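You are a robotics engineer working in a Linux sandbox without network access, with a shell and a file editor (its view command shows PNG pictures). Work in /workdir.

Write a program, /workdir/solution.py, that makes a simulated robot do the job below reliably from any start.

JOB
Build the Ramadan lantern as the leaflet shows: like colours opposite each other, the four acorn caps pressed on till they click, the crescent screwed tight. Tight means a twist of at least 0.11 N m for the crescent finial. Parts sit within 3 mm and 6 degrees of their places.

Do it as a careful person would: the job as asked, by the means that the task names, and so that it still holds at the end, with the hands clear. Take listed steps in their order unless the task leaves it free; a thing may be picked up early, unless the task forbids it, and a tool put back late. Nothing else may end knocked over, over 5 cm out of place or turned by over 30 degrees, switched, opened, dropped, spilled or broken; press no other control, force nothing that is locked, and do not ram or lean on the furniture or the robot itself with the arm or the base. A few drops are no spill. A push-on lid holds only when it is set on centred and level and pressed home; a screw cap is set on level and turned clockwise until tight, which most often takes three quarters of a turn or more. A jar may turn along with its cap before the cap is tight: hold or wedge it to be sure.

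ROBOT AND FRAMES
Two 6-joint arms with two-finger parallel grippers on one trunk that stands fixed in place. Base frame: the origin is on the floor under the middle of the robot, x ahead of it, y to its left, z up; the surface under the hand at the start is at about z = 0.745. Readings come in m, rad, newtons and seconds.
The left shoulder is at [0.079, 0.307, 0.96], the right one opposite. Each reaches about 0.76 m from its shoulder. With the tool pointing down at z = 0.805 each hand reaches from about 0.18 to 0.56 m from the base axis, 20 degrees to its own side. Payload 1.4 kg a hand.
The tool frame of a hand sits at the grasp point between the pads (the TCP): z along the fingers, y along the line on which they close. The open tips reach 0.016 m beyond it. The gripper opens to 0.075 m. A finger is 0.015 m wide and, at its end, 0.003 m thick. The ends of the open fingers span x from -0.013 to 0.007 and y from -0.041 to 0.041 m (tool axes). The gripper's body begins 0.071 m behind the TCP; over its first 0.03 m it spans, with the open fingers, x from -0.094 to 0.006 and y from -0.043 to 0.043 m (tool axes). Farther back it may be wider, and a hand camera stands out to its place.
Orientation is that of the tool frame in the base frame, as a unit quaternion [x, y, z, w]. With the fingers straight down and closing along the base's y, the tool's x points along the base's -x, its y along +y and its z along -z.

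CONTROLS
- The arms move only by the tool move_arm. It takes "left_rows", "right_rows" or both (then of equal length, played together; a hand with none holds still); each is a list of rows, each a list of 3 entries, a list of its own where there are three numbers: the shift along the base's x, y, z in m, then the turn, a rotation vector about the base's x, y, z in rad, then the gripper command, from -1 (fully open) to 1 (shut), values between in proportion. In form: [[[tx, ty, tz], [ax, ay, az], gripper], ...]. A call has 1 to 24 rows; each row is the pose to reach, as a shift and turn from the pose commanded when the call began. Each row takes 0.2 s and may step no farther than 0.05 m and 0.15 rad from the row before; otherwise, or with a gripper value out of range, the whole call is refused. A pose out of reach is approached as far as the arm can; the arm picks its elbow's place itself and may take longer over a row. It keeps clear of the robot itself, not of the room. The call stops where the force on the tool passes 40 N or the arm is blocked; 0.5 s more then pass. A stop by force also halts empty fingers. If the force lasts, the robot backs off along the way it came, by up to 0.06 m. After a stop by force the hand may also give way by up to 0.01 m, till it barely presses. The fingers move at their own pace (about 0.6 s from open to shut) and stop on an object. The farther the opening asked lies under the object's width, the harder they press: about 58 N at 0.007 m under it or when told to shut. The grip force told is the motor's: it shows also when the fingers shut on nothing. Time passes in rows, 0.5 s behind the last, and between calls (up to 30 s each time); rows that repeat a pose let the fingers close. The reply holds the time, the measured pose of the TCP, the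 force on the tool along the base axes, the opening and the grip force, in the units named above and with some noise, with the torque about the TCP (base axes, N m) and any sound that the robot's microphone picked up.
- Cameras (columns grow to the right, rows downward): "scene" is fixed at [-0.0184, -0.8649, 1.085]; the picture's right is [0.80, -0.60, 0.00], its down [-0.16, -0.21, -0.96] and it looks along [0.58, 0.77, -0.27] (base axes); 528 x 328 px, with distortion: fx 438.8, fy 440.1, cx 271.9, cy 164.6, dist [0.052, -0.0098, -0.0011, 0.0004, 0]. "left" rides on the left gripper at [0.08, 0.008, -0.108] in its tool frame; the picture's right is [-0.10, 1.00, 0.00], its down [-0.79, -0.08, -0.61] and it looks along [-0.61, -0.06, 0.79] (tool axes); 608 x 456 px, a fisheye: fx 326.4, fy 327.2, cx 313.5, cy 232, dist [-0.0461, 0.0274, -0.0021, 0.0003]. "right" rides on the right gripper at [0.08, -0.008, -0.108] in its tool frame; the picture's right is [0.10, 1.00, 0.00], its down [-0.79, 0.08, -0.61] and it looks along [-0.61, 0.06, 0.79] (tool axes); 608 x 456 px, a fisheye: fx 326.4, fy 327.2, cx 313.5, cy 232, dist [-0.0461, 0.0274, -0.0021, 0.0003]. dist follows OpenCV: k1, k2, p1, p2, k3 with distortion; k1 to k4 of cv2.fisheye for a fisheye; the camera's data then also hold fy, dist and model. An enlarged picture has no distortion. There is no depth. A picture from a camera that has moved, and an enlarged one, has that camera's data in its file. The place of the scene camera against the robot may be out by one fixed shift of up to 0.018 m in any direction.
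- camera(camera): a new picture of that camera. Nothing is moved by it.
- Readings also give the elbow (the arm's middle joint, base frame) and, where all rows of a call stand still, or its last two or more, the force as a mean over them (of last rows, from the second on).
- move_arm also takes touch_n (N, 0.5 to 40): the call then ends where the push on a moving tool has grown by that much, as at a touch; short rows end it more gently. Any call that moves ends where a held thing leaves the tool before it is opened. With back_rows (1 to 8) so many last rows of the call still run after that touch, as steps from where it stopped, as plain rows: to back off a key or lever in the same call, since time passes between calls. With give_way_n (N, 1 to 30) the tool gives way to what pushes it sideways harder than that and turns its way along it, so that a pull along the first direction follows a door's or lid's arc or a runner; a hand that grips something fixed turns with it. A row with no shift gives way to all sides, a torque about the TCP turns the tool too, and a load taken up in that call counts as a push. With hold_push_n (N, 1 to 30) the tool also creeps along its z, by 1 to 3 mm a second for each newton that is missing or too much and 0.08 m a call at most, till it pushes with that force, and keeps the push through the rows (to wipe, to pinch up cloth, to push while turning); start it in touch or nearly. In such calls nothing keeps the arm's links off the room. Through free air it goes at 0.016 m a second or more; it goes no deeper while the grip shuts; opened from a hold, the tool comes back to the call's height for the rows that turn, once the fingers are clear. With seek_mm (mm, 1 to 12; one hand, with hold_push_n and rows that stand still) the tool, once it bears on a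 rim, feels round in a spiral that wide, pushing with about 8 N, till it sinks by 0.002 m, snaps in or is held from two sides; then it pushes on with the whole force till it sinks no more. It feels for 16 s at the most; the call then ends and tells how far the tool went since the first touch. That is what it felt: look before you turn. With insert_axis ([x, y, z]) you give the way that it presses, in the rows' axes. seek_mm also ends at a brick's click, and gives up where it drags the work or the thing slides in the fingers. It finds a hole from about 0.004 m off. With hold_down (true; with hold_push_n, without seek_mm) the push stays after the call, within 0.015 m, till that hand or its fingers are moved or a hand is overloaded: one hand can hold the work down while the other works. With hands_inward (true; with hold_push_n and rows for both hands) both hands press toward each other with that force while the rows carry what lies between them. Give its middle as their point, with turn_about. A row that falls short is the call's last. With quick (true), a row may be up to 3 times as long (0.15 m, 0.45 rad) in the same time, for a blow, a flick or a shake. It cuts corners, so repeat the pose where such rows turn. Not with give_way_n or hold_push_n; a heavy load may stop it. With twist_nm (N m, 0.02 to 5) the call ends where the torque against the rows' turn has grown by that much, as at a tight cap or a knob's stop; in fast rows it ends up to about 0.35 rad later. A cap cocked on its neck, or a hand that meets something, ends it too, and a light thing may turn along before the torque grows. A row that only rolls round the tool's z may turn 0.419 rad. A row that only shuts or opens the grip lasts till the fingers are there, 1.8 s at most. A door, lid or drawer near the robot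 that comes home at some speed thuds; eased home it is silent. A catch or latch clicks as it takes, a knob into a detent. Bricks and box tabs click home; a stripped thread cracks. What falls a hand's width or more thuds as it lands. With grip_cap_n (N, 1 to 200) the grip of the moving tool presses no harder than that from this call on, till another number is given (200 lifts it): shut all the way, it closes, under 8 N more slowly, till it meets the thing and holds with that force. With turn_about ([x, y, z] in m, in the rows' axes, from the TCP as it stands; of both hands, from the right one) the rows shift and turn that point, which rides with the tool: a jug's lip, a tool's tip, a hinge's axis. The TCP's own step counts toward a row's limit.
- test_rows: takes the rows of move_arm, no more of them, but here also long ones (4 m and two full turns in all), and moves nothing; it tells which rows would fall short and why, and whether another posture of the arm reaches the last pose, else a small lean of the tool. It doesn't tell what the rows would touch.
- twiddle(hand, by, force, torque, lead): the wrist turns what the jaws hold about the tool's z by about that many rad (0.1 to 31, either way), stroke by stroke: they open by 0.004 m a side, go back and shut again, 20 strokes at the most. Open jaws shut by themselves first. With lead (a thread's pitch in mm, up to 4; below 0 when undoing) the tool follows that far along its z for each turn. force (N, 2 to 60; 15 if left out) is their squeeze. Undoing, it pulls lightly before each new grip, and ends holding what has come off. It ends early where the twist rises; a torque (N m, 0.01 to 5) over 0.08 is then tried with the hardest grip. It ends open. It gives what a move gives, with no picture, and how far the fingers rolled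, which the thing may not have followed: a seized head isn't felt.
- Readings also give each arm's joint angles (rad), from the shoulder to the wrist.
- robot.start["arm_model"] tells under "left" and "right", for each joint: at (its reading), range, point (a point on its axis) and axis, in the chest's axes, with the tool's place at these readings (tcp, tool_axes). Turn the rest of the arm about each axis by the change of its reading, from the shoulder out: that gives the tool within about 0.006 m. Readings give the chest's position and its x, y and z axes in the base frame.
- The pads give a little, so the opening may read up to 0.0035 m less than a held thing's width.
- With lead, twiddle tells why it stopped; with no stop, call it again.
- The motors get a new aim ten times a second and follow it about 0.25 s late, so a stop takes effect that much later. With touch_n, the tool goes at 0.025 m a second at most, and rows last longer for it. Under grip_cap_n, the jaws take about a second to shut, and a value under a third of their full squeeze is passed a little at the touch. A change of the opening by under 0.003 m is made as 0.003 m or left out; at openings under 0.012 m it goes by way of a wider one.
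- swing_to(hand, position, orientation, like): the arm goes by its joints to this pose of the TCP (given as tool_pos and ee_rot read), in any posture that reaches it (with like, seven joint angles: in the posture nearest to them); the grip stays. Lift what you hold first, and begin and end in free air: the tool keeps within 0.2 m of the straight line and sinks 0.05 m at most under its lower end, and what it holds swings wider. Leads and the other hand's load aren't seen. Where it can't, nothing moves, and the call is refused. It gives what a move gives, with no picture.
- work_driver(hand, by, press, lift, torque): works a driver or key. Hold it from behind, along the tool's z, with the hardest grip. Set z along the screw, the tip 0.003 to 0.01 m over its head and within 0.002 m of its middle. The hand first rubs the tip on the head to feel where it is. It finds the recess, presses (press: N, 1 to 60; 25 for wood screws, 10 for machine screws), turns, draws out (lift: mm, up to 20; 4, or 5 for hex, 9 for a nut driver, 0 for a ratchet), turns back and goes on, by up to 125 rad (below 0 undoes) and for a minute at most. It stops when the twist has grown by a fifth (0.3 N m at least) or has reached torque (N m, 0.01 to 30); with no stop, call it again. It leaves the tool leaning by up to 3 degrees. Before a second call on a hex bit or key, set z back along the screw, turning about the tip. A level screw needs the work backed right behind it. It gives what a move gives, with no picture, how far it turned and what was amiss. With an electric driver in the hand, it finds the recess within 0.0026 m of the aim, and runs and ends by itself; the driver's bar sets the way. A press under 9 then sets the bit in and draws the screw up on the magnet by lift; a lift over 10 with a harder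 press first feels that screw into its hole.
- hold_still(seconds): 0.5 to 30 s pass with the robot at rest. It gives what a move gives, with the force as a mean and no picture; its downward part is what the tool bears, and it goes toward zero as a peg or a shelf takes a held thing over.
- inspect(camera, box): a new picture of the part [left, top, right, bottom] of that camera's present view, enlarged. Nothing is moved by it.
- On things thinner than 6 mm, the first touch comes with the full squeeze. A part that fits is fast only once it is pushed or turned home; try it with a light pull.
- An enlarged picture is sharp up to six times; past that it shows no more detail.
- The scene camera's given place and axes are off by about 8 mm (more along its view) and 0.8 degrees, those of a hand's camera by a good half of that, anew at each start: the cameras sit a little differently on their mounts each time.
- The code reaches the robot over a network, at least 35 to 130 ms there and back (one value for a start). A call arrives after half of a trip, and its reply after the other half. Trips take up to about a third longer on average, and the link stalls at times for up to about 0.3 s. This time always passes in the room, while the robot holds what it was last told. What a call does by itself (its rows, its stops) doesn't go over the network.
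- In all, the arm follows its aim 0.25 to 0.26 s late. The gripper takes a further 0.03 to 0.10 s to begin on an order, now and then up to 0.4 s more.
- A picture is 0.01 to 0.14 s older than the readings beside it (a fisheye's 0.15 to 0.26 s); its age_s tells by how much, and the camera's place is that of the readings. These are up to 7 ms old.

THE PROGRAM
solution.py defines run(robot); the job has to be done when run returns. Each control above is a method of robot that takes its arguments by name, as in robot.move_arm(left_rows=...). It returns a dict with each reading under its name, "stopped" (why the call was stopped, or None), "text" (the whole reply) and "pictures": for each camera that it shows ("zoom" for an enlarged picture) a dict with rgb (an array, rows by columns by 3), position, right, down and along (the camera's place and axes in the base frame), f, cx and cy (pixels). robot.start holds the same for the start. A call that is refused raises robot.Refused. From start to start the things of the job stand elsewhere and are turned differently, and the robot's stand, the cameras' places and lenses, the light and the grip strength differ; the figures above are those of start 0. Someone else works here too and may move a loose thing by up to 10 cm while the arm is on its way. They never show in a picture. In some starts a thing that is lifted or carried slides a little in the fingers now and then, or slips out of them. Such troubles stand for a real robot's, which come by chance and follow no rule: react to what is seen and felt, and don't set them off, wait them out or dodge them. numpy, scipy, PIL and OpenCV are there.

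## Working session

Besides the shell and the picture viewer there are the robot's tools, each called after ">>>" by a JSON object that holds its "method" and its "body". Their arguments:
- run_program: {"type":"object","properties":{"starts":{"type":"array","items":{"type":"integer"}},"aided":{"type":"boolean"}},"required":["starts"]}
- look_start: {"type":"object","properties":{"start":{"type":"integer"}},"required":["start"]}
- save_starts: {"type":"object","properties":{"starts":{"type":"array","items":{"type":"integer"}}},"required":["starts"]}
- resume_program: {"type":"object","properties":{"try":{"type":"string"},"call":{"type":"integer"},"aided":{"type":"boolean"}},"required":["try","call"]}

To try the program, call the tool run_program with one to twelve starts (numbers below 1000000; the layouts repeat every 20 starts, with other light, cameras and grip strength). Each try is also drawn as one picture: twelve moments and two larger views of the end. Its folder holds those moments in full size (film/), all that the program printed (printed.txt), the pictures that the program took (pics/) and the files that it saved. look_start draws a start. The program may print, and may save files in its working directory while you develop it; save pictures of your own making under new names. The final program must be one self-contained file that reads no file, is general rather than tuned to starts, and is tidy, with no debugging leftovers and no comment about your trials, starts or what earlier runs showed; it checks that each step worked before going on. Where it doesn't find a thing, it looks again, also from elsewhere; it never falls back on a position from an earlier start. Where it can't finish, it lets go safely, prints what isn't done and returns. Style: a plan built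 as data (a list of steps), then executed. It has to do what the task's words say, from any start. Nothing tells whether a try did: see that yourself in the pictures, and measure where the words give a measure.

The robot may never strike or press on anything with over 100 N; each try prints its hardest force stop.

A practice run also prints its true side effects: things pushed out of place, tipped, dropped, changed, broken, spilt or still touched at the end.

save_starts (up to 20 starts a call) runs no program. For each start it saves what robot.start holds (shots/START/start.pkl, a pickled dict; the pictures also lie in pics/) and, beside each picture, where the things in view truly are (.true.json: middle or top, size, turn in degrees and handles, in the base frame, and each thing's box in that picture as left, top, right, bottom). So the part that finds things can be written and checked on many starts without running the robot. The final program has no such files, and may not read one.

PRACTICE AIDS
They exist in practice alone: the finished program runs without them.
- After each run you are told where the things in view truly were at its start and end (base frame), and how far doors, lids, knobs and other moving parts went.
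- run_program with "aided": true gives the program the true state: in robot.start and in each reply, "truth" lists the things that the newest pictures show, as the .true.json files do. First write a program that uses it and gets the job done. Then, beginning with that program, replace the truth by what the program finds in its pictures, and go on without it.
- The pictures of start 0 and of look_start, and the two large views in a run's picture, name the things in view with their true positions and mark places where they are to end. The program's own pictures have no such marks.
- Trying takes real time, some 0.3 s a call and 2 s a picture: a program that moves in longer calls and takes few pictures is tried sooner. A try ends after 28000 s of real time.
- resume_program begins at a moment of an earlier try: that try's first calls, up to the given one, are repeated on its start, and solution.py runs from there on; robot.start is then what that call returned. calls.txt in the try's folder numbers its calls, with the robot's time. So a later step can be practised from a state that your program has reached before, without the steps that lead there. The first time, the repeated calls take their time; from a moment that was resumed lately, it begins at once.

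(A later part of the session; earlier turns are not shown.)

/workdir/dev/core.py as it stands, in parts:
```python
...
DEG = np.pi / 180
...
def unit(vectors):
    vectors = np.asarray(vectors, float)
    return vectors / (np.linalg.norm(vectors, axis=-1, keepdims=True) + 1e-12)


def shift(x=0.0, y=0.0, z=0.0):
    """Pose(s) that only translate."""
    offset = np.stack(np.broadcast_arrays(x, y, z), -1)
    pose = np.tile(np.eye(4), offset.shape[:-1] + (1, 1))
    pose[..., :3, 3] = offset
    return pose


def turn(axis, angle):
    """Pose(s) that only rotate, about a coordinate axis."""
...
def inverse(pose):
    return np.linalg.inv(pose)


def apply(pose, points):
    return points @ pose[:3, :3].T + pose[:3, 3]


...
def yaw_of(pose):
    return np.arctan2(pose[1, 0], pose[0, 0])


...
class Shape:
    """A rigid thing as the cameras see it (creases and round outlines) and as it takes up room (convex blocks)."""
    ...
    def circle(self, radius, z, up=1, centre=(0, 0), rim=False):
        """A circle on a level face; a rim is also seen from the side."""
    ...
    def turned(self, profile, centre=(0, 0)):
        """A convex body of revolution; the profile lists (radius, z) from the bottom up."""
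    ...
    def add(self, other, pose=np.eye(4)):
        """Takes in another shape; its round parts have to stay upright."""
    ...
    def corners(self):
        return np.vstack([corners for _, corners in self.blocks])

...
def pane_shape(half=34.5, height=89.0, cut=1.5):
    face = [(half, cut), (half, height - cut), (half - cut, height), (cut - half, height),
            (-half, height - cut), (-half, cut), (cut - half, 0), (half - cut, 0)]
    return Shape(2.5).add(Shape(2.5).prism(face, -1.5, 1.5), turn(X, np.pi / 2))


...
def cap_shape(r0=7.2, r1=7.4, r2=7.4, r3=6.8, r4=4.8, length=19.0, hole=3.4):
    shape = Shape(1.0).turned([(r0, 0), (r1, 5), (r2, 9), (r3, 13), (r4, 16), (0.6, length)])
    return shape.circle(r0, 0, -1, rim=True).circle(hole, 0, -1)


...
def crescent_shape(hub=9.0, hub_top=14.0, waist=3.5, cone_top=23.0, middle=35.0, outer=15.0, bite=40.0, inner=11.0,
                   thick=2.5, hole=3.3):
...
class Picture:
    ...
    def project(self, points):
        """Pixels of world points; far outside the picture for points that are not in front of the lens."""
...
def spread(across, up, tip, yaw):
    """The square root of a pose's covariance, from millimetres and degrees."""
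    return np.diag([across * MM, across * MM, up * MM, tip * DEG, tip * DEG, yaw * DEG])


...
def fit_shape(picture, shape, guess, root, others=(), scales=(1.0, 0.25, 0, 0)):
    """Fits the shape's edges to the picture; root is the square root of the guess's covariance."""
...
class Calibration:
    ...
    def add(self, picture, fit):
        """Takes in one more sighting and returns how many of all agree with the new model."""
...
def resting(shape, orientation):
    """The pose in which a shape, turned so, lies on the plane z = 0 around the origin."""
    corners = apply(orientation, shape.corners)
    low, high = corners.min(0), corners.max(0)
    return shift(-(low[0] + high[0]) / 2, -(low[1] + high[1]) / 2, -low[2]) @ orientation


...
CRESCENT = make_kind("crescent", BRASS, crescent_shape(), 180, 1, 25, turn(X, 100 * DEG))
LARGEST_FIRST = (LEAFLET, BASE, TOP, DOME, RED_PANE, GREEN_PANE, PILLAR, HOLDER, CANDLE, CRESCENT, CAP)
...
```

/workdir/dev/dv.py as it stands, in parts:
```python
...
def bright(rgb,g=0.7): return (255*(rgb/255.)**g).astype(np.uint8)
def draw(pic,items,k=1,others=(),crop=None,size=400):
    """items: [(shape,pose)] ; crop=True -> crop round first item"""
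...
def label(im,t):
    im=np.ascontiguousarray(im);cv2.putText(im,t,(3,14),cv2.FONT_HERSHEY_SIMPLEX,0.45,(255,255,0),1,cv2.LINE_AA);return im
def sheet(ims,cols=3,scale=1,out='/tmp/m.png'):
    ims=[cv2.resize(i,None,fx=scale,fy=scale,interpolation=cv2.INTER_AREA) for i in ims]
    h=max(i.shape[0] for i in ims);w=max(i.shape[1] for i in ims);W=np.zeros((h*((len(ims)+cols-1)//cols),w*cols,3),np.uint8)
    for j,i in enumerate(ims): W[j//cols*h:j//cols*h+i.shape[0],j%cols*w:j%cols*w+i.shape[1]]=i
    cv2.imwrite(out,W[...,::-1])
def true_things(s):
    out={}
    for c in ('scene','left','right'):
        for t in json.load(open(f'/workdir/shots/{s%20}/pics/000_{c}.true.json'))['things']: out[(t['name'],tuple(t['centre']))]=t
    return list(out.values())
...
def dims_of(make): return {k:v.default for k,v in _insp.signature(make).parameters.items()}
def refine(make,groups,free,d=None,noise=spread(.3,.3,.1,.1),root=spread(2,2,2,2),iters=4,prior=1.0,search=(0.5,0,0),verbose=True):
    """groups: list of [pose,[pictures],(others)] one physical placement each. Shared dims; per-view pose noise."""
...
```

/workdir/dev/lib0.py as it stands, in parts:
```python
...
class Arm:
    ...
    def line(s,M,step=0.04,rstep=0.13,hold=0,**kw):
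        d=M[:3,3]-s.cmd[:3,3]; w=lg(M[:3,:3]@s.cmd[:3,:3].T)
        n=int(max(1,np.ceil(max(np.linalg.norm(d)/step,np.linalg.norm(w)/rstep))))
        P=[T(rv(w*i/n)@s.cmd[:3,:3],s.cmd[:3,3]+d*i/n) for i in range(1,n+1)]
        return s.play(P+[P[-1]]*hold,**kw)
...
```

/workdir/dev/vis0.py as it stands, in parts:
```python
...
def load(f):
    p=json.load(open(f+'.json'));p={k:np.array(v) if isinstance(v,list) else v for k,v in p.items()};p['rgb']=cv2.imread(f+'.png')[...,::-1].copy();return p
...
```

View /workdir/runs/015_start0/film.png

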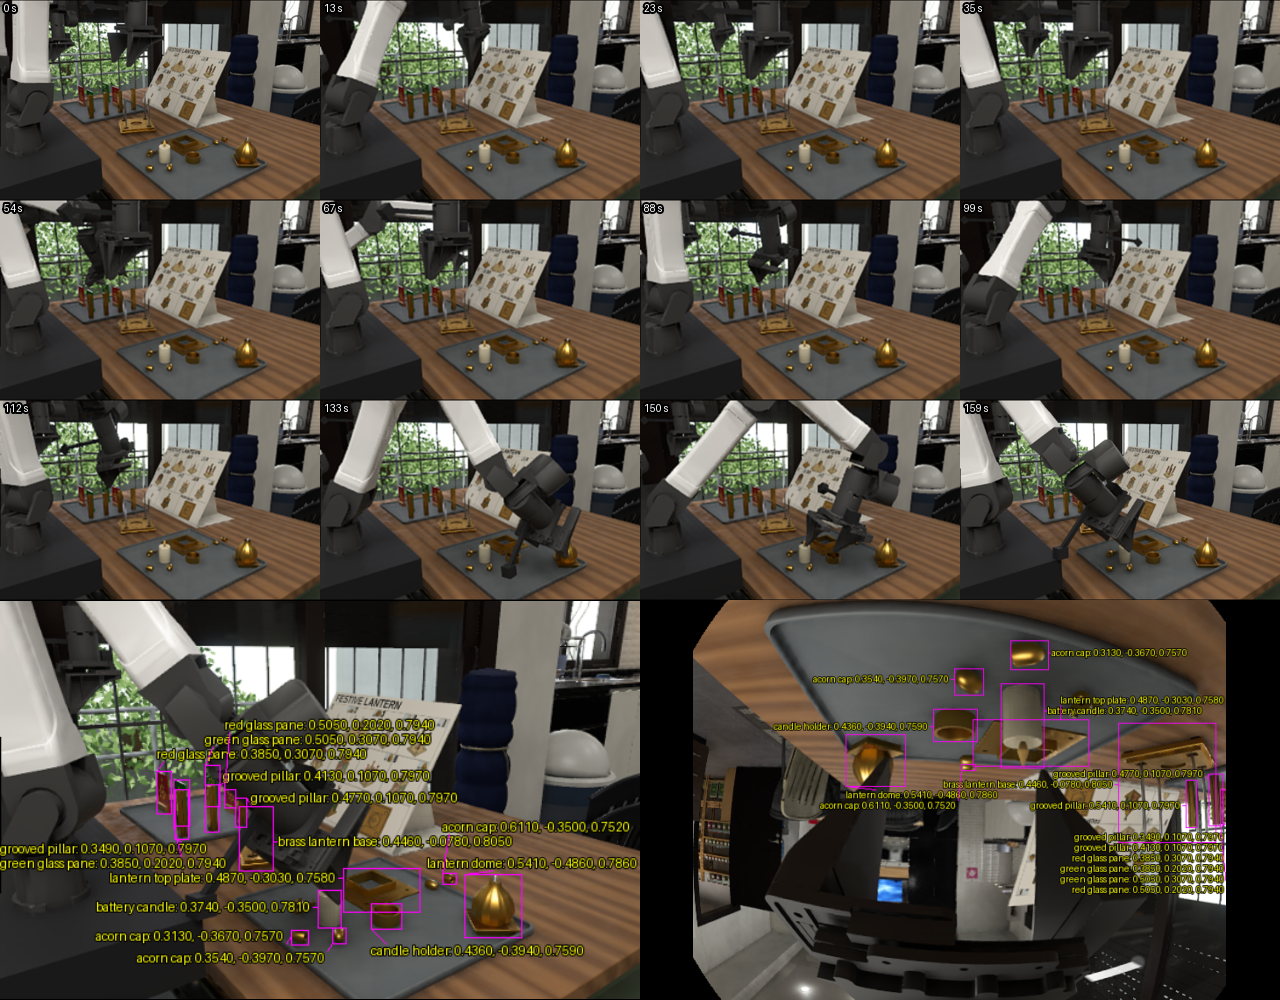

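```bash
cd /workdir && cp solution.py dev/exp_closeups.py && cat > solution.py <<'E'
import sys; sys.path.insert(0,'/workdir/dev')
from dv import *
def run(robot):
    s=robot.start
    print(s.keys()); print(s['text'][:1500])
    r=robot.test_rows(right_rows=[[[-0.02,0,0],[0,0,0],-1],[[-0.04,0,0],[0,0,0],-1],[[0,0,0.04],[0,0,0],-1]])
    print({k:v for k,v in r.items() if k!='pictures'})
E
```

```text
(no output)
```

>>> {"method": "resume_program", "body": {"try": "015_start0", "call": 93}}

```text
start 0: the program ran to its end; ended at 157 s after 1 calls; force stops 0; side effects: none; picture: runs/016_start0/film.png
truly, at the start (base frame, m): brass lantern base middle [0.446, -0.078, 0.805], turned -113.0 degrees; grooved pillar middle [0.349, 0.107, 0.797], turned -90.0 degrees; grooved pillar middle [0.413, 0.107, 0.797], turned -90.0 degrees; grooved pillar middle [0.477, 0.107, 0.797], turned -90.0 degrees; grooved pillar middle [0.541, 0.107, 0.797], turned -90.0 degrees; red glass pane middle [0.385, 0.307, 0.794], turned -90.0 degrees; green glass pane middle [0.385, 0.202, 0.794], turned -90.0 degrees; green glass pane middle [0.505, 0.307, 0.794], turned -90.0 degrees; red glass pane middle [0.505, 0.202, 0.794], turned -90.0 degrees; candle holder middle [0.436, -0.394, 0.759], turned 167.0 degrees; battery candle middle [0.374, -0.35, 0.781], turned 69.0 degrees; lantern top plate middle [0.487, -0.303, 0.758], turned -90.0 degrees; lantern dome middle [0.541, -0.486, 0.786], turned -128.0 degrees; acorn cap middle [0.313, -0.367, 0.757], turned 33.0 degrees; acorn cap middle [0.354, -0.397, 0.757], turned 136.0 degrees; acorn cap middle [0.611, -0.35, 0.752], turned 13.0 degrees
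truly, at the end (base frame, m): brass lantern base middle [0.446, -0.078, 0.805], turned -113.0 degrees; grooved pillar middle [0.349, 0.107, 0.797], turned -90.0 degrees; grooved pillar middle [0.413, 0.107, 0.797], turned -90.0 degrees; grooved pillar middle [0.477, 0.107, 0.797], turned -90.0 degrees; grooved pillar middle [0.541, 0.107, 0.797], turned -90.0 degrees; red glass pane middle [0.385, 0.307, 0.794], turned -90.0 degrees; green glass pane middle [0.385, 0.202, 0.794], turned -90.0 degrees; green glass pane middle [0.505, 0.307, 0.794], turned -90.0 degrees; red glass pane middle [0.505, 0.202, 0.794], turned -90.0 degrees; candle holder middle [0.436, -0.394, 0.759], turned 167.0 degrees; battery candle middle [0.374, -0.35, 0.781], turned 69.0 degrees; lantern top plate middle [0.487, -0.303, 0.758], turned -90.0 degrees; lantern dome middle [0.541, -0.486, 0.786], turned -128.0 degrees; acorn cap middle [0.313, -0.367, 0.757], turned 33.0 degrees; acorn cap middle [0.354, -0.397, 0.757], turned 136.0 degrees; acorn cap middle [0.611, -0.35, 0.752], turned 13.0 degrees
dict_keys(['stopped', 'text', 't', 'left_tool_pos', 'left_ee_rot', 'left_ft_force', 'left_moment', 'left_grip_width', 'left_grip_force', 'left_joint angles', 'left_elbow', 'right_tool_pos', 'right_ee_rot', 'right_ft_force', 'right_moment', 'right_grip_width', 'right_grip_force', 'right_joint angles', 'right_elbow', 'right hand out of reach, approached as far as the arm can', "right joints allow a turn about the tool's z of", 'chest position', 'chest axes', 'pictures', 'arm_model'])
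t: 157.3
left_tool_pos: [0.2192, 0.3484, 0.9969]
left_ee_rot: [-0.008, 1.0, 0.017, 0.016]
left_ft_force: [0.2, -1.0, 0.1]
left_moment: [0.03, -0.03, 0.03]
left_grip_width: 0.0745
left_grip_force: 0.0
left_joint angles: [-0.216, -0.274, 0.0, 1.99, 1.388, 1.597, -0.201]
left_elbow: [0.01, 0.2888, 1.2141]
right_tool_pos: [0.3057, -0.4102, 0.8525]
right_ee_rot: [-0.029, 0.921, 0.014, 0.387]
right_ft_force: [-1.0, -0.7, 2.5]
right_moment: [0.0, 0.06, 0.03]
right_grip_width: 0.0749
right_grip_force: 0.1
right_joint angles: [-0.635, -0.257, 0.0, 2.738, -0.003, 1.089, -0.531]
right_elbow: [0.022, -0.272, 1.2149]
right hand out of reach, approached as far as the arm can: row 20 (row 20: the arm would meet the robot's body; short by 0.016 m and 0.0 rad)
right joints allow a turn about the tool's z of: [2.793, -1.571]
chest position: [-0.0003, -0.0, 0.9602]
chest axes: [[1.0, 0.0, 0.0], [0.0, 1.0, 0.0], [0.0, 0.0, 1.0]]
{'stopped': None, 'text': "right hand would fall short: row 1, 2 (row 1: the arm would meet the robot's body; short by 0.015 m and 0.0 rad; another posture of the arm reaches the last pose)", 'right hand would fall short': "row 1, 2 (row 1: the arm would meet the robot's body; short by 0.015 m and 0.0 rad; another posture of the arm reaches the last pose)"}
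```

```bash
cd /workdir
cat > /tmp/c1.py <<'E'
import sys; sys.path.insert(0,'/workdir/dev')
from dv import *
K={k.name:k for k in LARGEST_FIRST}
ims=[]
for s in (3,5,11):
    out,loose,table,lan=pickle.load(open(f'/workdir/runs/015_start{s}/log.pkl','rb'))
    print(s,[(n,len(p)) for n,_,p in out])
    for n,pose,pics in out:
        if n in sys.argv[1:]:
            for p in pics: ims.append(label(cv2.resize(bright(p.rgb),(320,320),interpolation=cv2.INTER_AREA),f'{s} {n}'))
sheet(ims,4)
E
export OMP_NUM_THREADS=1 OPENBLAS_NUM_THREADS=1; rm -f /tmp/m.png; python3 /tmp/c1.py crescent
```

```text
3 [('dome', 4), ('acorn cap', 4), ('candle', 4), ('acorn cap', 4), ('top plate', 4), ('crescent', 4), ('candle holder', 4), ('pillar', 4), ('red pane', 4), ('green pane', 4)]
5 [('crescent', 4), ('acorn cap', 4), ('acorn cap', 4), ('dome', 4), ('candle', 4), ('top plate', 4), ('candle holder', 4), ('pillar', 4), ('green pane', 4), ('red pane', 4)]
11 [('acorn cap', 4), ('dome', 4), ('acorn cap', 4), ('crescent', 4), ('candle', 4), ('top plate', 4), ('candle holder', 4), ('pillar', 4), ('red pane', 4), ('green pane', 4)]
```

View /tmp/m.png

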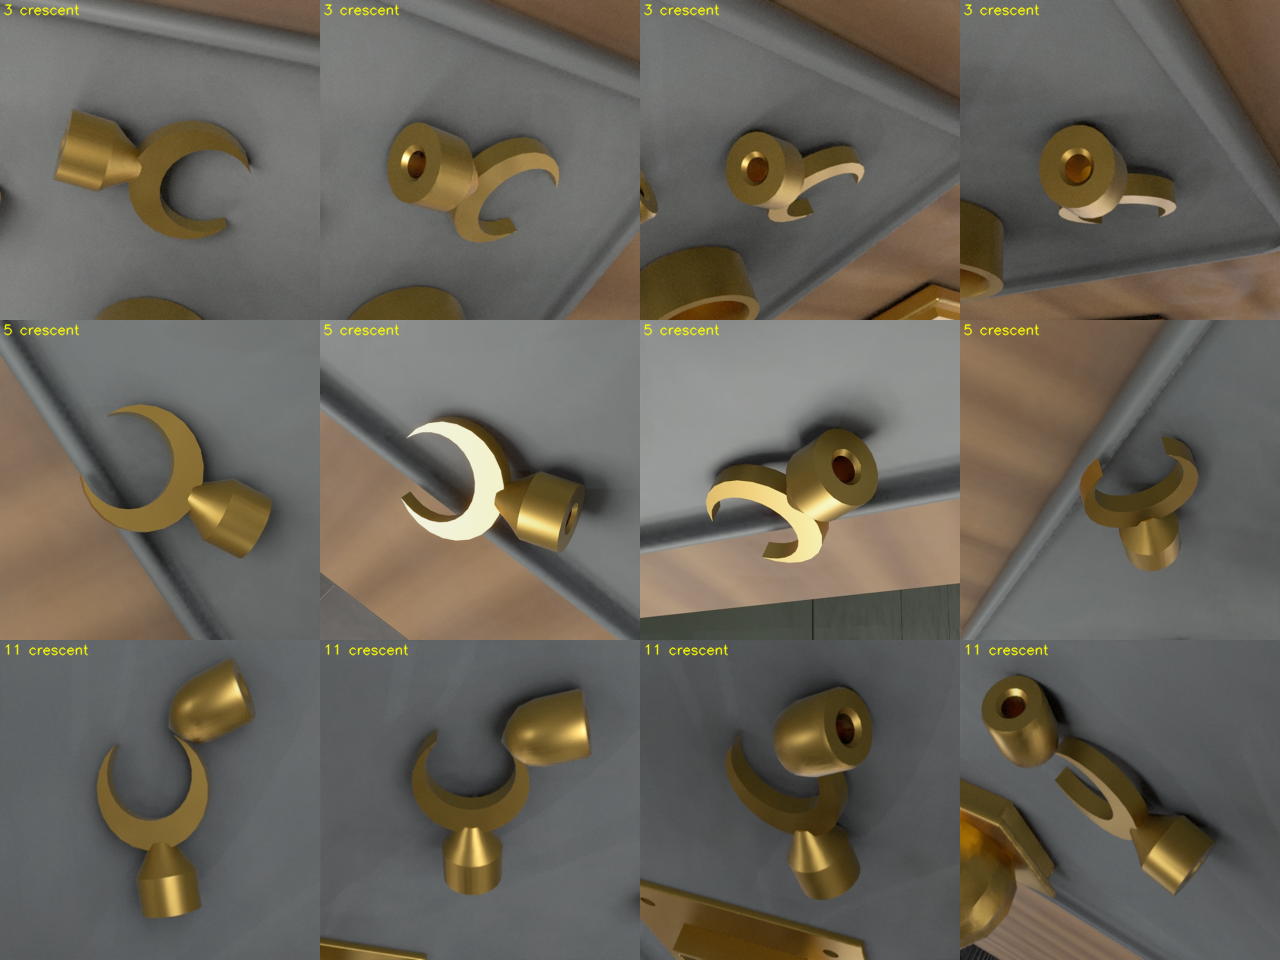

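```bash
cd /workdir && export OMP_NUM_THREADS=1 OPENBLAS_NUM_THREADS=1
cat > /tmp/c2.py <<'E'
import sys; sys.path.insert(0,'/workdir/dev')
from dv import *
def groups(name):
    G=[]
    for s in (3,5,11):
        out,loose,table,lan=pickle.load(open(f'/workdir/runs/015_start{s}/log.pkl','rb'))
        G+=[[pose,pics] for n,pose,pics in out if name in n and (name!='candle' or n=='candle')]
    return G
def init(G,shape,rest,oldmid,yaws):
    for g in G:
        mid=apply(g[0],oldmid);best=None
        for y in yaws:
            P=shift(mid[0],mid[1],.75)@turn(Z,yaw_of(g[0])+y)@rest
            f=fit_shape(g[1][0],shape,P,spread(4,1.5,4,12))
            if best is None or f.quality>best.quality: best=f
        g[0]=best.pose
def show(G,shape,fits,cols=4,size=320):
    ims=[]
    for g,F in zip(G,fits):
        for p,f in zip(g[1],F): ims.append(label(draw(p,[(shape,f.pose)],crop=True,size=size)[:size,:size],'%.2f'%f.quality))
    sheet(ims[:12],cols)
if __name__=='__main__':
    G=groups('crescent')
    d=dict(hub=7.5,hub_top=10.0,waist=2.5,cone_top=18.0,middle=30.0,outer=14.0,bite=34.5,inner=11.0,thick=2.2,hole=3.5)
    sh=crescent_shape(**d)
    init(G,sh,resting(sh,turn(X,100*DEG)),(CRESCENT.shape.corners.min(0)+CRESCENT.shape.corners.max(0))/2,np.arange(12)*30*DEG)
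    d,fits=refine(crescent_shape,G,list(d),d,root=spread(2,2,6,4),iters=6,prior=1.5)
    for g in G: print(g[0][:3,3],g[0][:3,2],g[0][:3,0])
    show(G,crescent_shape(**d),fits)
E
rm -f /tmp/m.png; time python3 /tmp/c2.py
```

```text
{'hub': 8.36, 'hub_top': 10.36, 'waist': 3.05, 'cone_top': 18.36, 'middle': 31.76, 'outer': 14.92, 'bite': 36.38, 'inner': 11.63, 'thick': 2.53, 'hole': 3.81} q [[0.74, 0.75, 0.7, 0.7], [0.58, 0.29, 0.21, 0.17], [0.62, 0.66, 0.61, 0.37]]
[ 0.269 -0.303  0.761] [ 0.222  0.959 -0.175] [-0.974  0.225  0.   ]
[ 0.4   -0.492  0.763] [-0.792 -0.604 -0.088] [ 0.583 -0.791  0.184]
[ 0.441 -0.201  0.761] [ 0.09  -0.978 -0.187] [ 0.996  0.092 -0.007]
real	0m5.304s
user	0m5.104s
sys	0m0.171s
```

View /tmp/m.png

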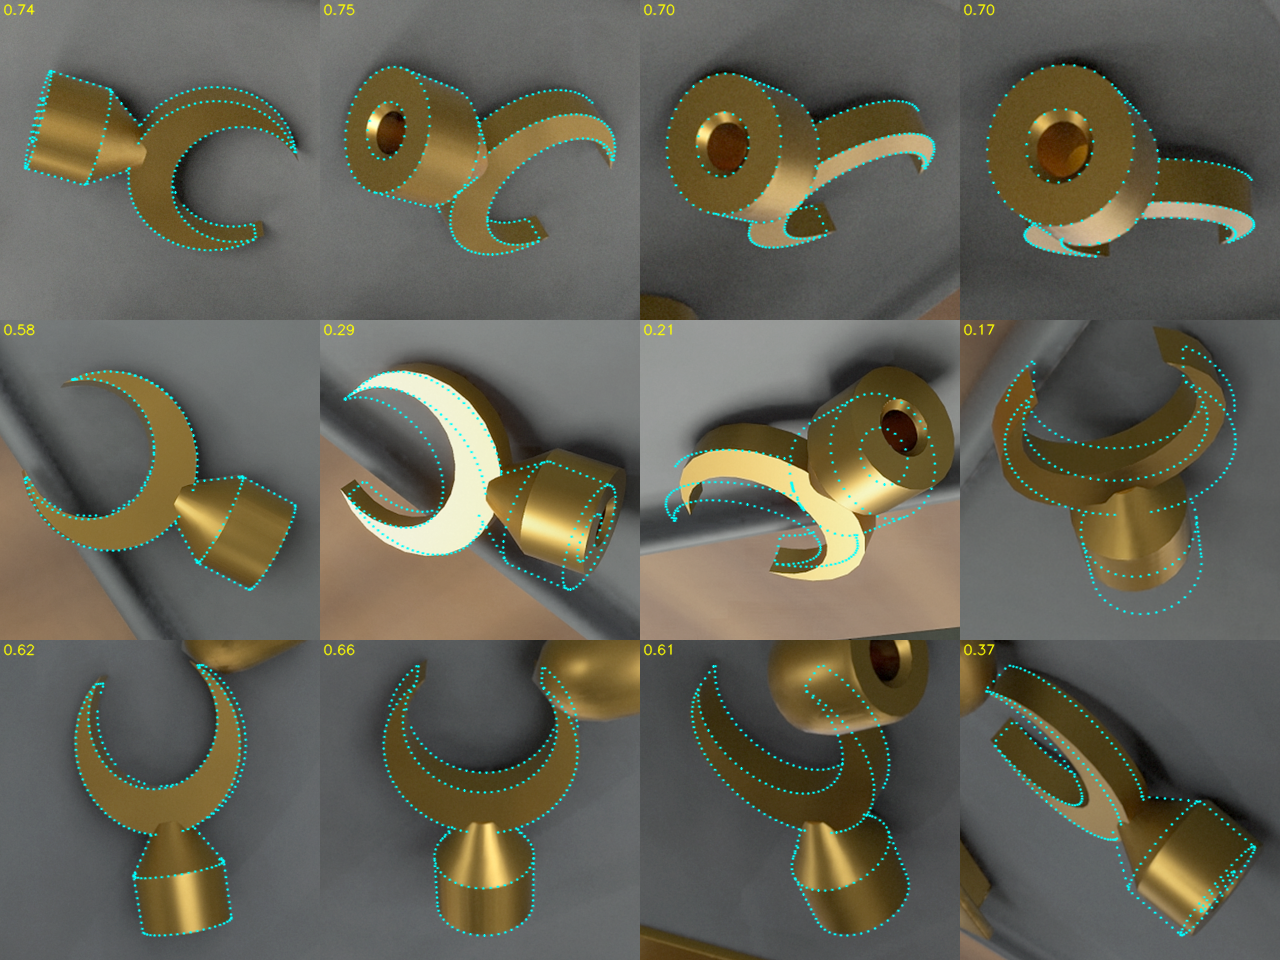

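```bash
cd /workdir && export OMP_NUM_THREADS=1 OPENBLAS_NUM_THREADS=1
cat > /tmp/c3.py <<'E'
import sys; sys.path.insert(0,'/tmp')
from c2 import *
G=groups('crescent');G=[G[0],G[2]]
d={'hub': 8.36, 'hub_top': 10.36, 'waist': 3.05, 'cone_top': 18.36, 'middle': 31.76, 'outer': 14.92, 'bite': 36.38, 'inner': 11.63, 'thick': 2.53, 'hole': 3.81}
sh=crescent_shape(**d)
init(G,sh,resting(sh,turn(X,100*DEG)),(CRESCENT.shape.corners.min(0)+CRESCENT.shape.corners.max(0))/2,np.arange(12)*30*DEG)
d,fits=refine(crescent_shape,G,list(d),d,root=spread(2,2,6,4),iters=6,prior=1.5)
for g in G: print(g[0][:3,3],g[0][:3,2],g[0][:3,0])
G=groups('cap');d=dims_of(cap_shape);sh=cap_shape(**d)
init(G,sh,resting(sh,LYING),np.array([0,0,.0095]),np.arange(12)*30*DEG)
d,fits=refine(cap_shape,G,list(d),d,root=spread(2,2,4,4),iters=6,prior=1.5)
for g,F in zip(G,fits): print(g[0][:3,3],g[0][:3,2],[round(f.quality,2) for f in F])
sh=cap_shape(**d)
ims=[]
for g,F in zip(G,fits):
    for p,f in zip(g[1],F): ims.append(label(draw(p,[(sh,f.pose)],crop=True,size=210)[:210,:210],'%.2f'%f.quality))
sheet(ims,6)
E
rm -f /tmp/m.png; time python3 /tmp/c3.py
```

```text
{'hub': 8.41, 'hub_top': 10.5, 'waist': 3.06, 'cone_top': 18.38, 'middle': 31.95, 'outer': 14.98, 'bite': 36.46, 'inner': 11.52, 'thick': 2.53, 'hole': 3.91} q [[0.76, 0.8, 0.78, 0.78], [0.64, 0.72, 0.24, 0.78]]
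[ 0.27  -0.302  0.761] [ 0.223  0.959 -0.177] [-0.974  0.226 -0.005]
[ 0.441 -0.2    0.759] [ 0.084 -0.982 -0.169] [0.996 0.085 0.001]
{'r0': 7.11, 'r1': 7.44, 'r2': 7.42, 'r3': 7.02, 'r4': 5.75, 'length': 20.08, 'hole': 3.7} q [[0.86, 0.78, 0.73, 0.69], [0.81, 0.84, 0.74, 0.76], [0.73, 0.8, 0.75, 0.67]]
[ 0.545 -0.435  0.755] [0.264 0.964 0.02 ] [np.float64(0.86), np.float64(0.78), np.float64(0.73), np.float64(0.69)]
[ 0.273 -0.399  0.759] [0.683 0.73  0.028] [np.float64(0.81), np.float64(0.84), np.float64(0.74), np.float64(0.76)]
[ 0.329 -0.489  0.758] [-0.232  0.973  0.001] [np.float64(0.73), np.float64(0.8), np.float64(0.75), np.float64(0.67)]
[ 0.559 -0.461  0.758] [0.095 0.995 0.003] [np.float64(0.82), np.float64(0.22), np.float64(0.1), np.float64(0.73)]
[ 0.374 -0.301  0.758] [ 0.226 -0.974  0.025] [np.float64(0.8), np.float64(0.81), np.float64(0.67), np.float64(0.78)]
[ 0.419 -0.256  0.756] [0.897 0.425 0.117] [np.float64(0.51), np.float64(0.38), np.float64(0.39), np.float64(0.47)]
real	0m7.942s
user	0m7.673s
sys	0m0.251s
```

View /tmp/m.png

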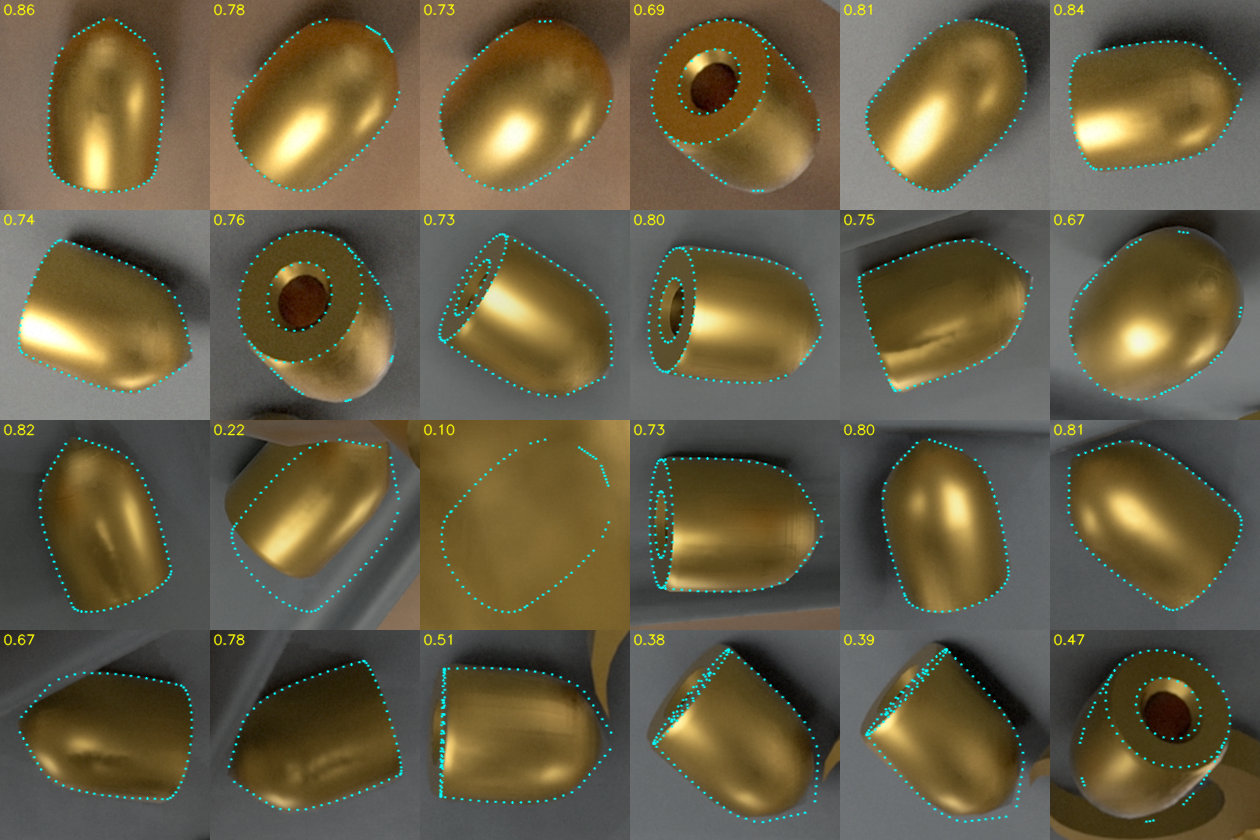

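```bash
cd /workdir && export OMP_NUM_THREADS=1 OPENBLAS_NUM_THREADS=1
cat > /tmp/c4.py <<'E'
import sys; sys.path.insert(0,'/tmp')
from c2 import *
def cap2(r0=7.1,r1=7.4,r2=7.45,r3=7.25,r4=6.6,r5=5.3,r6=3.6,r7=1.7,length=20.1,hole=3.7):
    shape = Shape(1.0).turned([(r0, 0), (r1, 4), (r2, 8), (r3, 11.5), (r4, 14.5), (r5, 16.6),(r6,18),(r7,19), (0.3, length)])
    return shape.circle(r0, 0, -1, rim=True).circle(hole, 0, -1)
G=groups('cap');d=dims_of(cap2);sh=cap2(**d)
init(G,sh,resting(sh,LYING),np.array([0,0,.0095]),np.arange(12)*30*DEG)
G=[G[i] for i in (0,1,2,4)]
d,fits=refine(cap2,G,list(d),d,root=spread(2,2,4,4),iters=6,prior=.5)
ims=[]
for name,make,rt in (('candle',candle_shape,spread(5,3,1,.1)),('holder',holder_shape,spread(5,3,1,.1)),('top',top_shape,spread(5,3,1,3))):
    G=groups(name);d=dims_of(make);sh=make(**d)
    for g in G: g[0]=fit_shape(g[1][0],sh,g[0],rt).pose
    d,fits=refine(make,G,list(d),d,root=spread(2,2,1,2),iters=6,prior=1.5)
    print([g[0][:3,3] for g in G]);sh=make(**d)
    for g,F in zip(G[:1],fits):
        for p,f in zip(g[1],F): ims.append(label(draw(p,[(sh,f.pose)],crop=True,size=320)[:320,:320],'%.2f'%f.quality))
sheet(ims,4)
E
rm -f /tmp/m.png; time python3 /tmp/c4.py
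```

```text
{'r0': 7.03, 'r1': 7.42, 'r2': 7.38, 'r3': 7.33, 'r4': 6.6, 'r5': 4.99, 'r6': 3.71, 'r7': 2.06, 'length': 20.15, 'hole': 3.71} q [[0.88, 0.83, 0.77, 0.77], [0.81, 0.87, 0.8, 0.83], [0.78, 0.83, 0.82, 0.65]]
{'radius': 14.96, 'height': 45.6, 'flame': 4.61, 'belly': 52.87} q [[0.73, 0.64, 0.59, 0.51], [0.7, 0.66, 0.6, 0.51], [0.62, 0.62, 0.61, 0.62]]
[array([ 0.38 , -0.417,  0.75 ]), array([ 0.373, -0.357,  0.749]), array([ 0.415, -0.109,  0.749])]
{'outer': 19.93, 'inner': 16.32, 'height': 17.15} q [[0.88, 0.87, 0.84, 0.83], [0.87, 0.92, 0.87, 0.91], [0.88, 0.87, 0.81, 0.86]]
[array([ 0.336, -0.275,  0.751]), array([ 0.34 , -0.273,  0.751]), array([ 0.36 , -0.044,  0.751])]
{'half': 53.76, 'thick': 2.91, 'collar': 27.87, 'mouth': 25.41, 'hole': 2.97} q [[0.83, 0.74, 0.59, 0.63], [0.87, 0.76, 0.65, 0.73], [0.77, 0.69, 0.66, 0.76]]
[array([ 0.432, -0.31 ,  0.75 ]), array([ 0.478, -0.29 ,  0.75 ]), array([ 0.516, -0.095,  0.749])]
real	0m10.180s
user	0m9.879s
sys	0m0.272s
```

View /tmp/m.png

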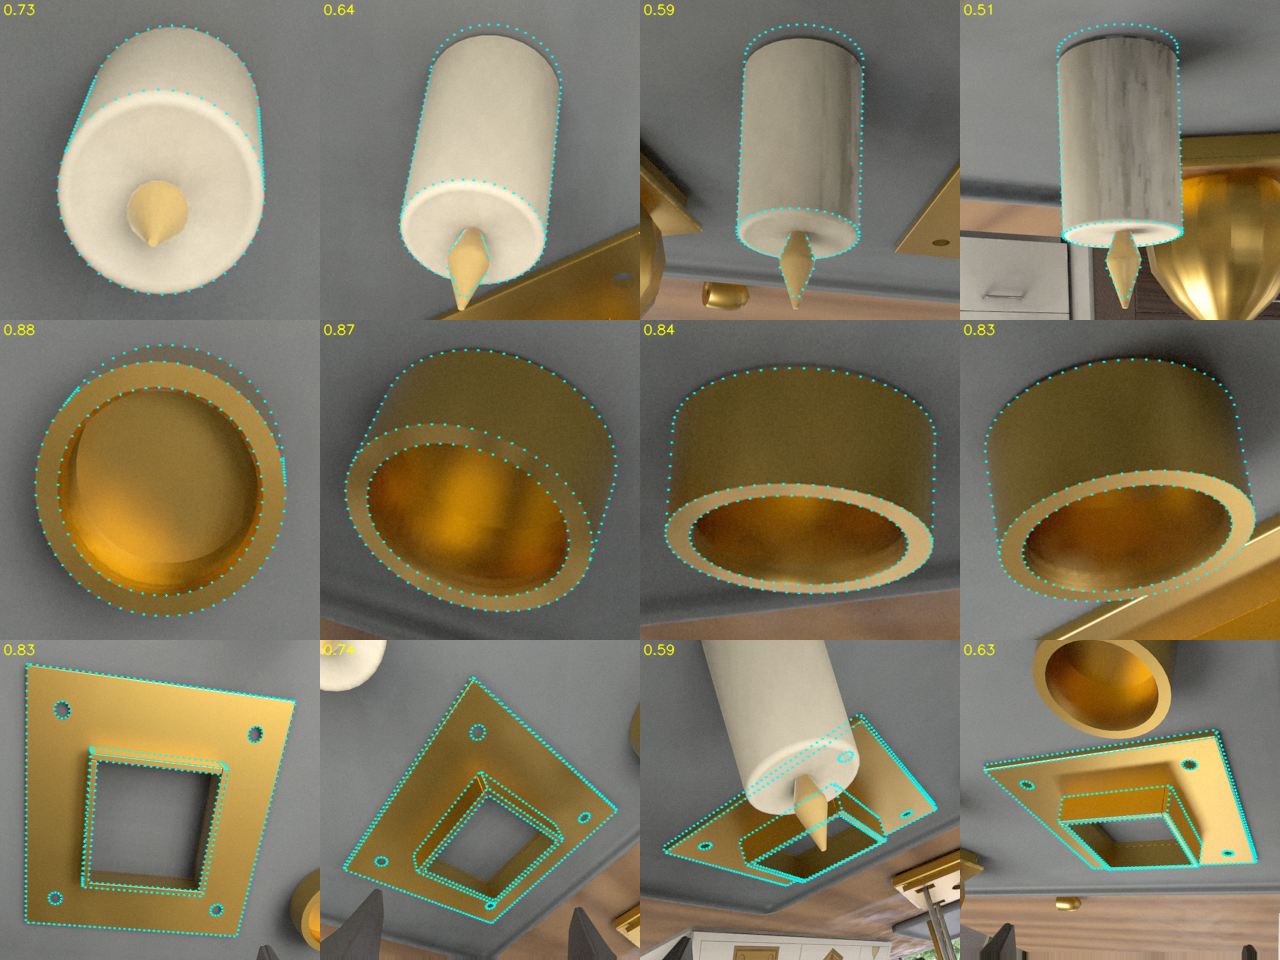

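```bash
cd /workdir && export OMP_NUM_THREADS=1 OPENBLAS_NUM_THREADS=1
cat > /tmp/c5.py <<'E'
import sys; sys.path.insert(0,'/tmp')
from c2 import *
ims=[]
for name,make,rt in (('dome',dome_shape,spread(5,3,1,8)),('pillar',pillar_shape,spread(5,3,1,15)),('red pane',pane_shape,spread(8,3,1,15)),('green pane',pane_shape,spread(8,3,1,15))):
    G=groups(name);d=dims_of(make);sh=make(**d)
    for g in G:
        F=[fit_shape(p,sh,g[0],rt) for p in g[1]];g[0]=max(F,key=lambda f:f.quality).pose
    d,fits=refine(make,G,list(d),d,root=spread(2,2,1,2),iters=6,prior=1.0)
    print([g[0][:3,3] for g in G]);sh=make(**d)
    for g,F in zip(G[:1],fits):
        for p,f in zip(g[1],F): ims.append(label(draw(p,[(sh,f.pose)],crop=True,size=300)[:300,:300],'%.2f'%f.quality))
sheet(ims,4)
E
rm -f /tmp/m.png; time python3 /tmp/c5.py
```

```text
{'plug': 24.73, 'under': 8.54, 'flange': 28.98, 'over': 10.49, 'r0': 19.45, 'r1': 23.32, 'r2': 26.45, 'r3': 25.98, 'r4': 24.54, 'r5': 22.16, 'r6': 18.32, 'r7': 14.33, 'r8': 9.52, 'neck': 7.51, 'seat': 64.94} q [[0.72, 0.64, 0.65, 0.45], [0.67, 0.62, 0.68, 0.68], [0.74, 0.68, 0.65, 0.61]]
[array([ 0.448, -0.478,  0.752]), array([ 0.509, -0.402,  0.751]), array([ 0.538, -0.277,  0.751])]
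{'half': 7.8, 'groove': 2.02, 'core': 5.09, 'bore': 2.71} q [[0.22, 0.22, 0.25, 0.69], [0.53, 0.53, 0.45, 0.39], [0.71, 0.72, 0.69, 0.71]]
[array([0.493, 0.091, 0.749]), array([0.465, 0.111, 0.749]), array([0.596, 0.284, 0.75 ])]
{'half': 34.13, 'height': 88.14, 'cut': 1.71} q [[0.78, 0.78, 0.69, 0.62], [0.79, 0.83, 0.8, 0.61], [0.71, 0.68, 0.66, 0.7]]
[array([0.461, 0.199, 0.752]), array([0.493, 0.211, 0.751]), array([0.569, 0.382, 0.751])]
{'half': 34.07, 'height': 88.1, 'cut': 1.48} q [[0.32, 0.66, 0.51, 0.34], [0.45, 0.43, 0.32, 0.76], [0.85, 0.8, 0.73, 0.7]]
[array([0.344, 0.201, 0.751]), array([0.378, 0.209, 0.751]), array([0.45 , 0.394, 0.751])]
real	0m12.678s
user	0m12.289s
sys	0m0.302s
```

View /tmp/m.png

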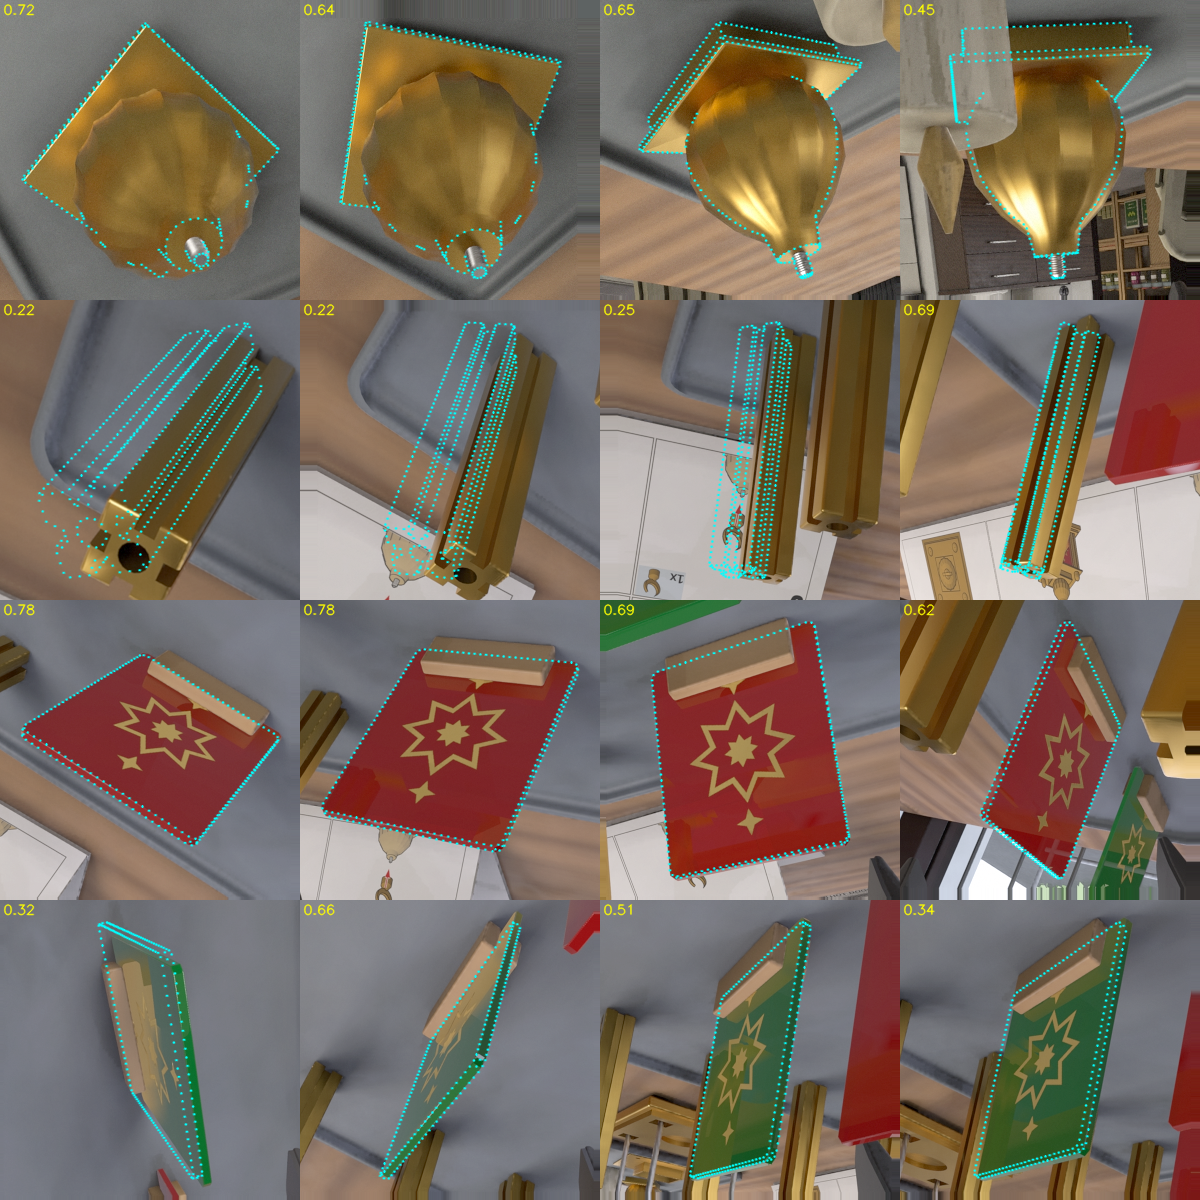

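```bash
cd /workdir && export OMP_NUM_THREADS=1 OPENBLAS_NUM_THREADS=1
python3 - <<'E'
import sys; sys.path.insert(0,'/workdir/dev')
from dv import *
seen=set()
for t in true_things(3):
    if t['name'] in seen: continue
    seen.add(t['name']);print({k:v for k,v in t.items() if k not in('box',)})
E
```

```text
{'name': 'brass lantern base', 'centre': [0.403, -0.068, 0.805], 'size': [0.124, 0.124, 0.119], 'yaw': -97.0, 'tilt': 0, 'foot_top_z': [0.745, 0.864]}
{'name': 'grooved pillar', 'centre': [0.297, 0.123, 0.797], 'size': [0.016, 0.016, 0.095], 'yaw': -92.0, 'tilt': 0, 'foot_top_z': [0.75, 0.845]}
{'name': 'red glass pane', 'centre': [0.339, 0.322, 0.794], 'size': [0.069, 0.003, 0.089], 'yaw': -92.0, 'tilt': 0, 'foot_top_z': [0.75, 0.839]}
{'name': 'green glass pane', 'centre': [0.336, 0.217, 0.794], 'size': [0.069, 0.003, 0.089], 'yaw': -92.0, 'tilt': 0, 'foot_top_z': [0.75, 0.839]}
{'name': 'candle holder', 'centre': [0.347, -0.261, 0.759], 'size': [0.04, 0.04, 0.018], 'yaw': 45.0, 'tilt': 0, 'foot_top_z': [0.75, 0.768]}
{'name': 'battery candle', 'centre': [0.397, -0.401, 0.781], 'size': [0.03, 0.03, 0.062], 'yaw': -75.0, 'tilt': 0, 'foot_top_z': [0.75, 0.812]}
{'name': 'lantern top plate', 'centre': [0.445, -0.293, 0.758], 'size': [0.108, 0.108, 0.016], 'yaw': -90.0, 'tilt': 0, 'foot_top_z': [0.75, 0.766]}
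{'name': 'lantern dome', 'centre': [0.467, -0.46, 0.786], 'size': [0.058, 0.058, 0.073], 'yaw': 28.0, 'tilt': 0, 'foot_top_z': [0.75, 0.823]}
{'name': 'acorn cap', 'centre': [0.295, -0.381, 0.757], 'size': [0.015, 0.015, 0.019], 'yaw': 44.0, 'tilt': 90, 'foot_top_z': [0.75, 0.765]}
```

```bash
cd /workdir && export OMP_NUM_THREADS=1 OPENBLAS_NUM_THREADS=1
cat > /tmp/c6.py <<'E'
import sys; sys.path.insert(0,'/tmp')
from c2 import *
ims=[]
for name in ('red pane','green pane'):
    G=groups(name);sh=pane_shape(34.15,88.2,1.5)
    for g in G:
        F=[fit_shape(p,sh,g[0],spread(8,3,2,15)) for p in g[1]];i=np.argmax([f.quality*abs(unit(apply(inverse(f.pose),p.camera[:3,3]))[1]) for f,p in zip(F,g[1])]);f,p=F[i],g[1][i]
        side=np.sign(apply(inverse(f.pose),p.camera[:3,3])[1])
        gx,gz=np.meshgrid(np.arange(-40,40,.2),np.arange(94,-6,-.2));P=np.stack([gx,0*gx+1.5*side,gz],-1)*MM
        im=cv2.remap(bright(p.rgb),p.project(apply(f.pose,P)).astype(np.float32),None,cv2.INTER_LINEAR)
        for k in range(-40,41,10): cv2.line(im,((k+40)*5,0),((k+40)*5,8),(255,255,255),1)
        for k in range(0,91,10): cv2.line(im,(0,(94-k)*5),(8,(94-k)*5),(255,255,255),1)
        ims.append(label(im,'%.2f'%f.quality))
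sheet(ims,3)
E
rm -f /tmp/m.png; python3 /tmp/c6.py
```

```text
(no output)
```

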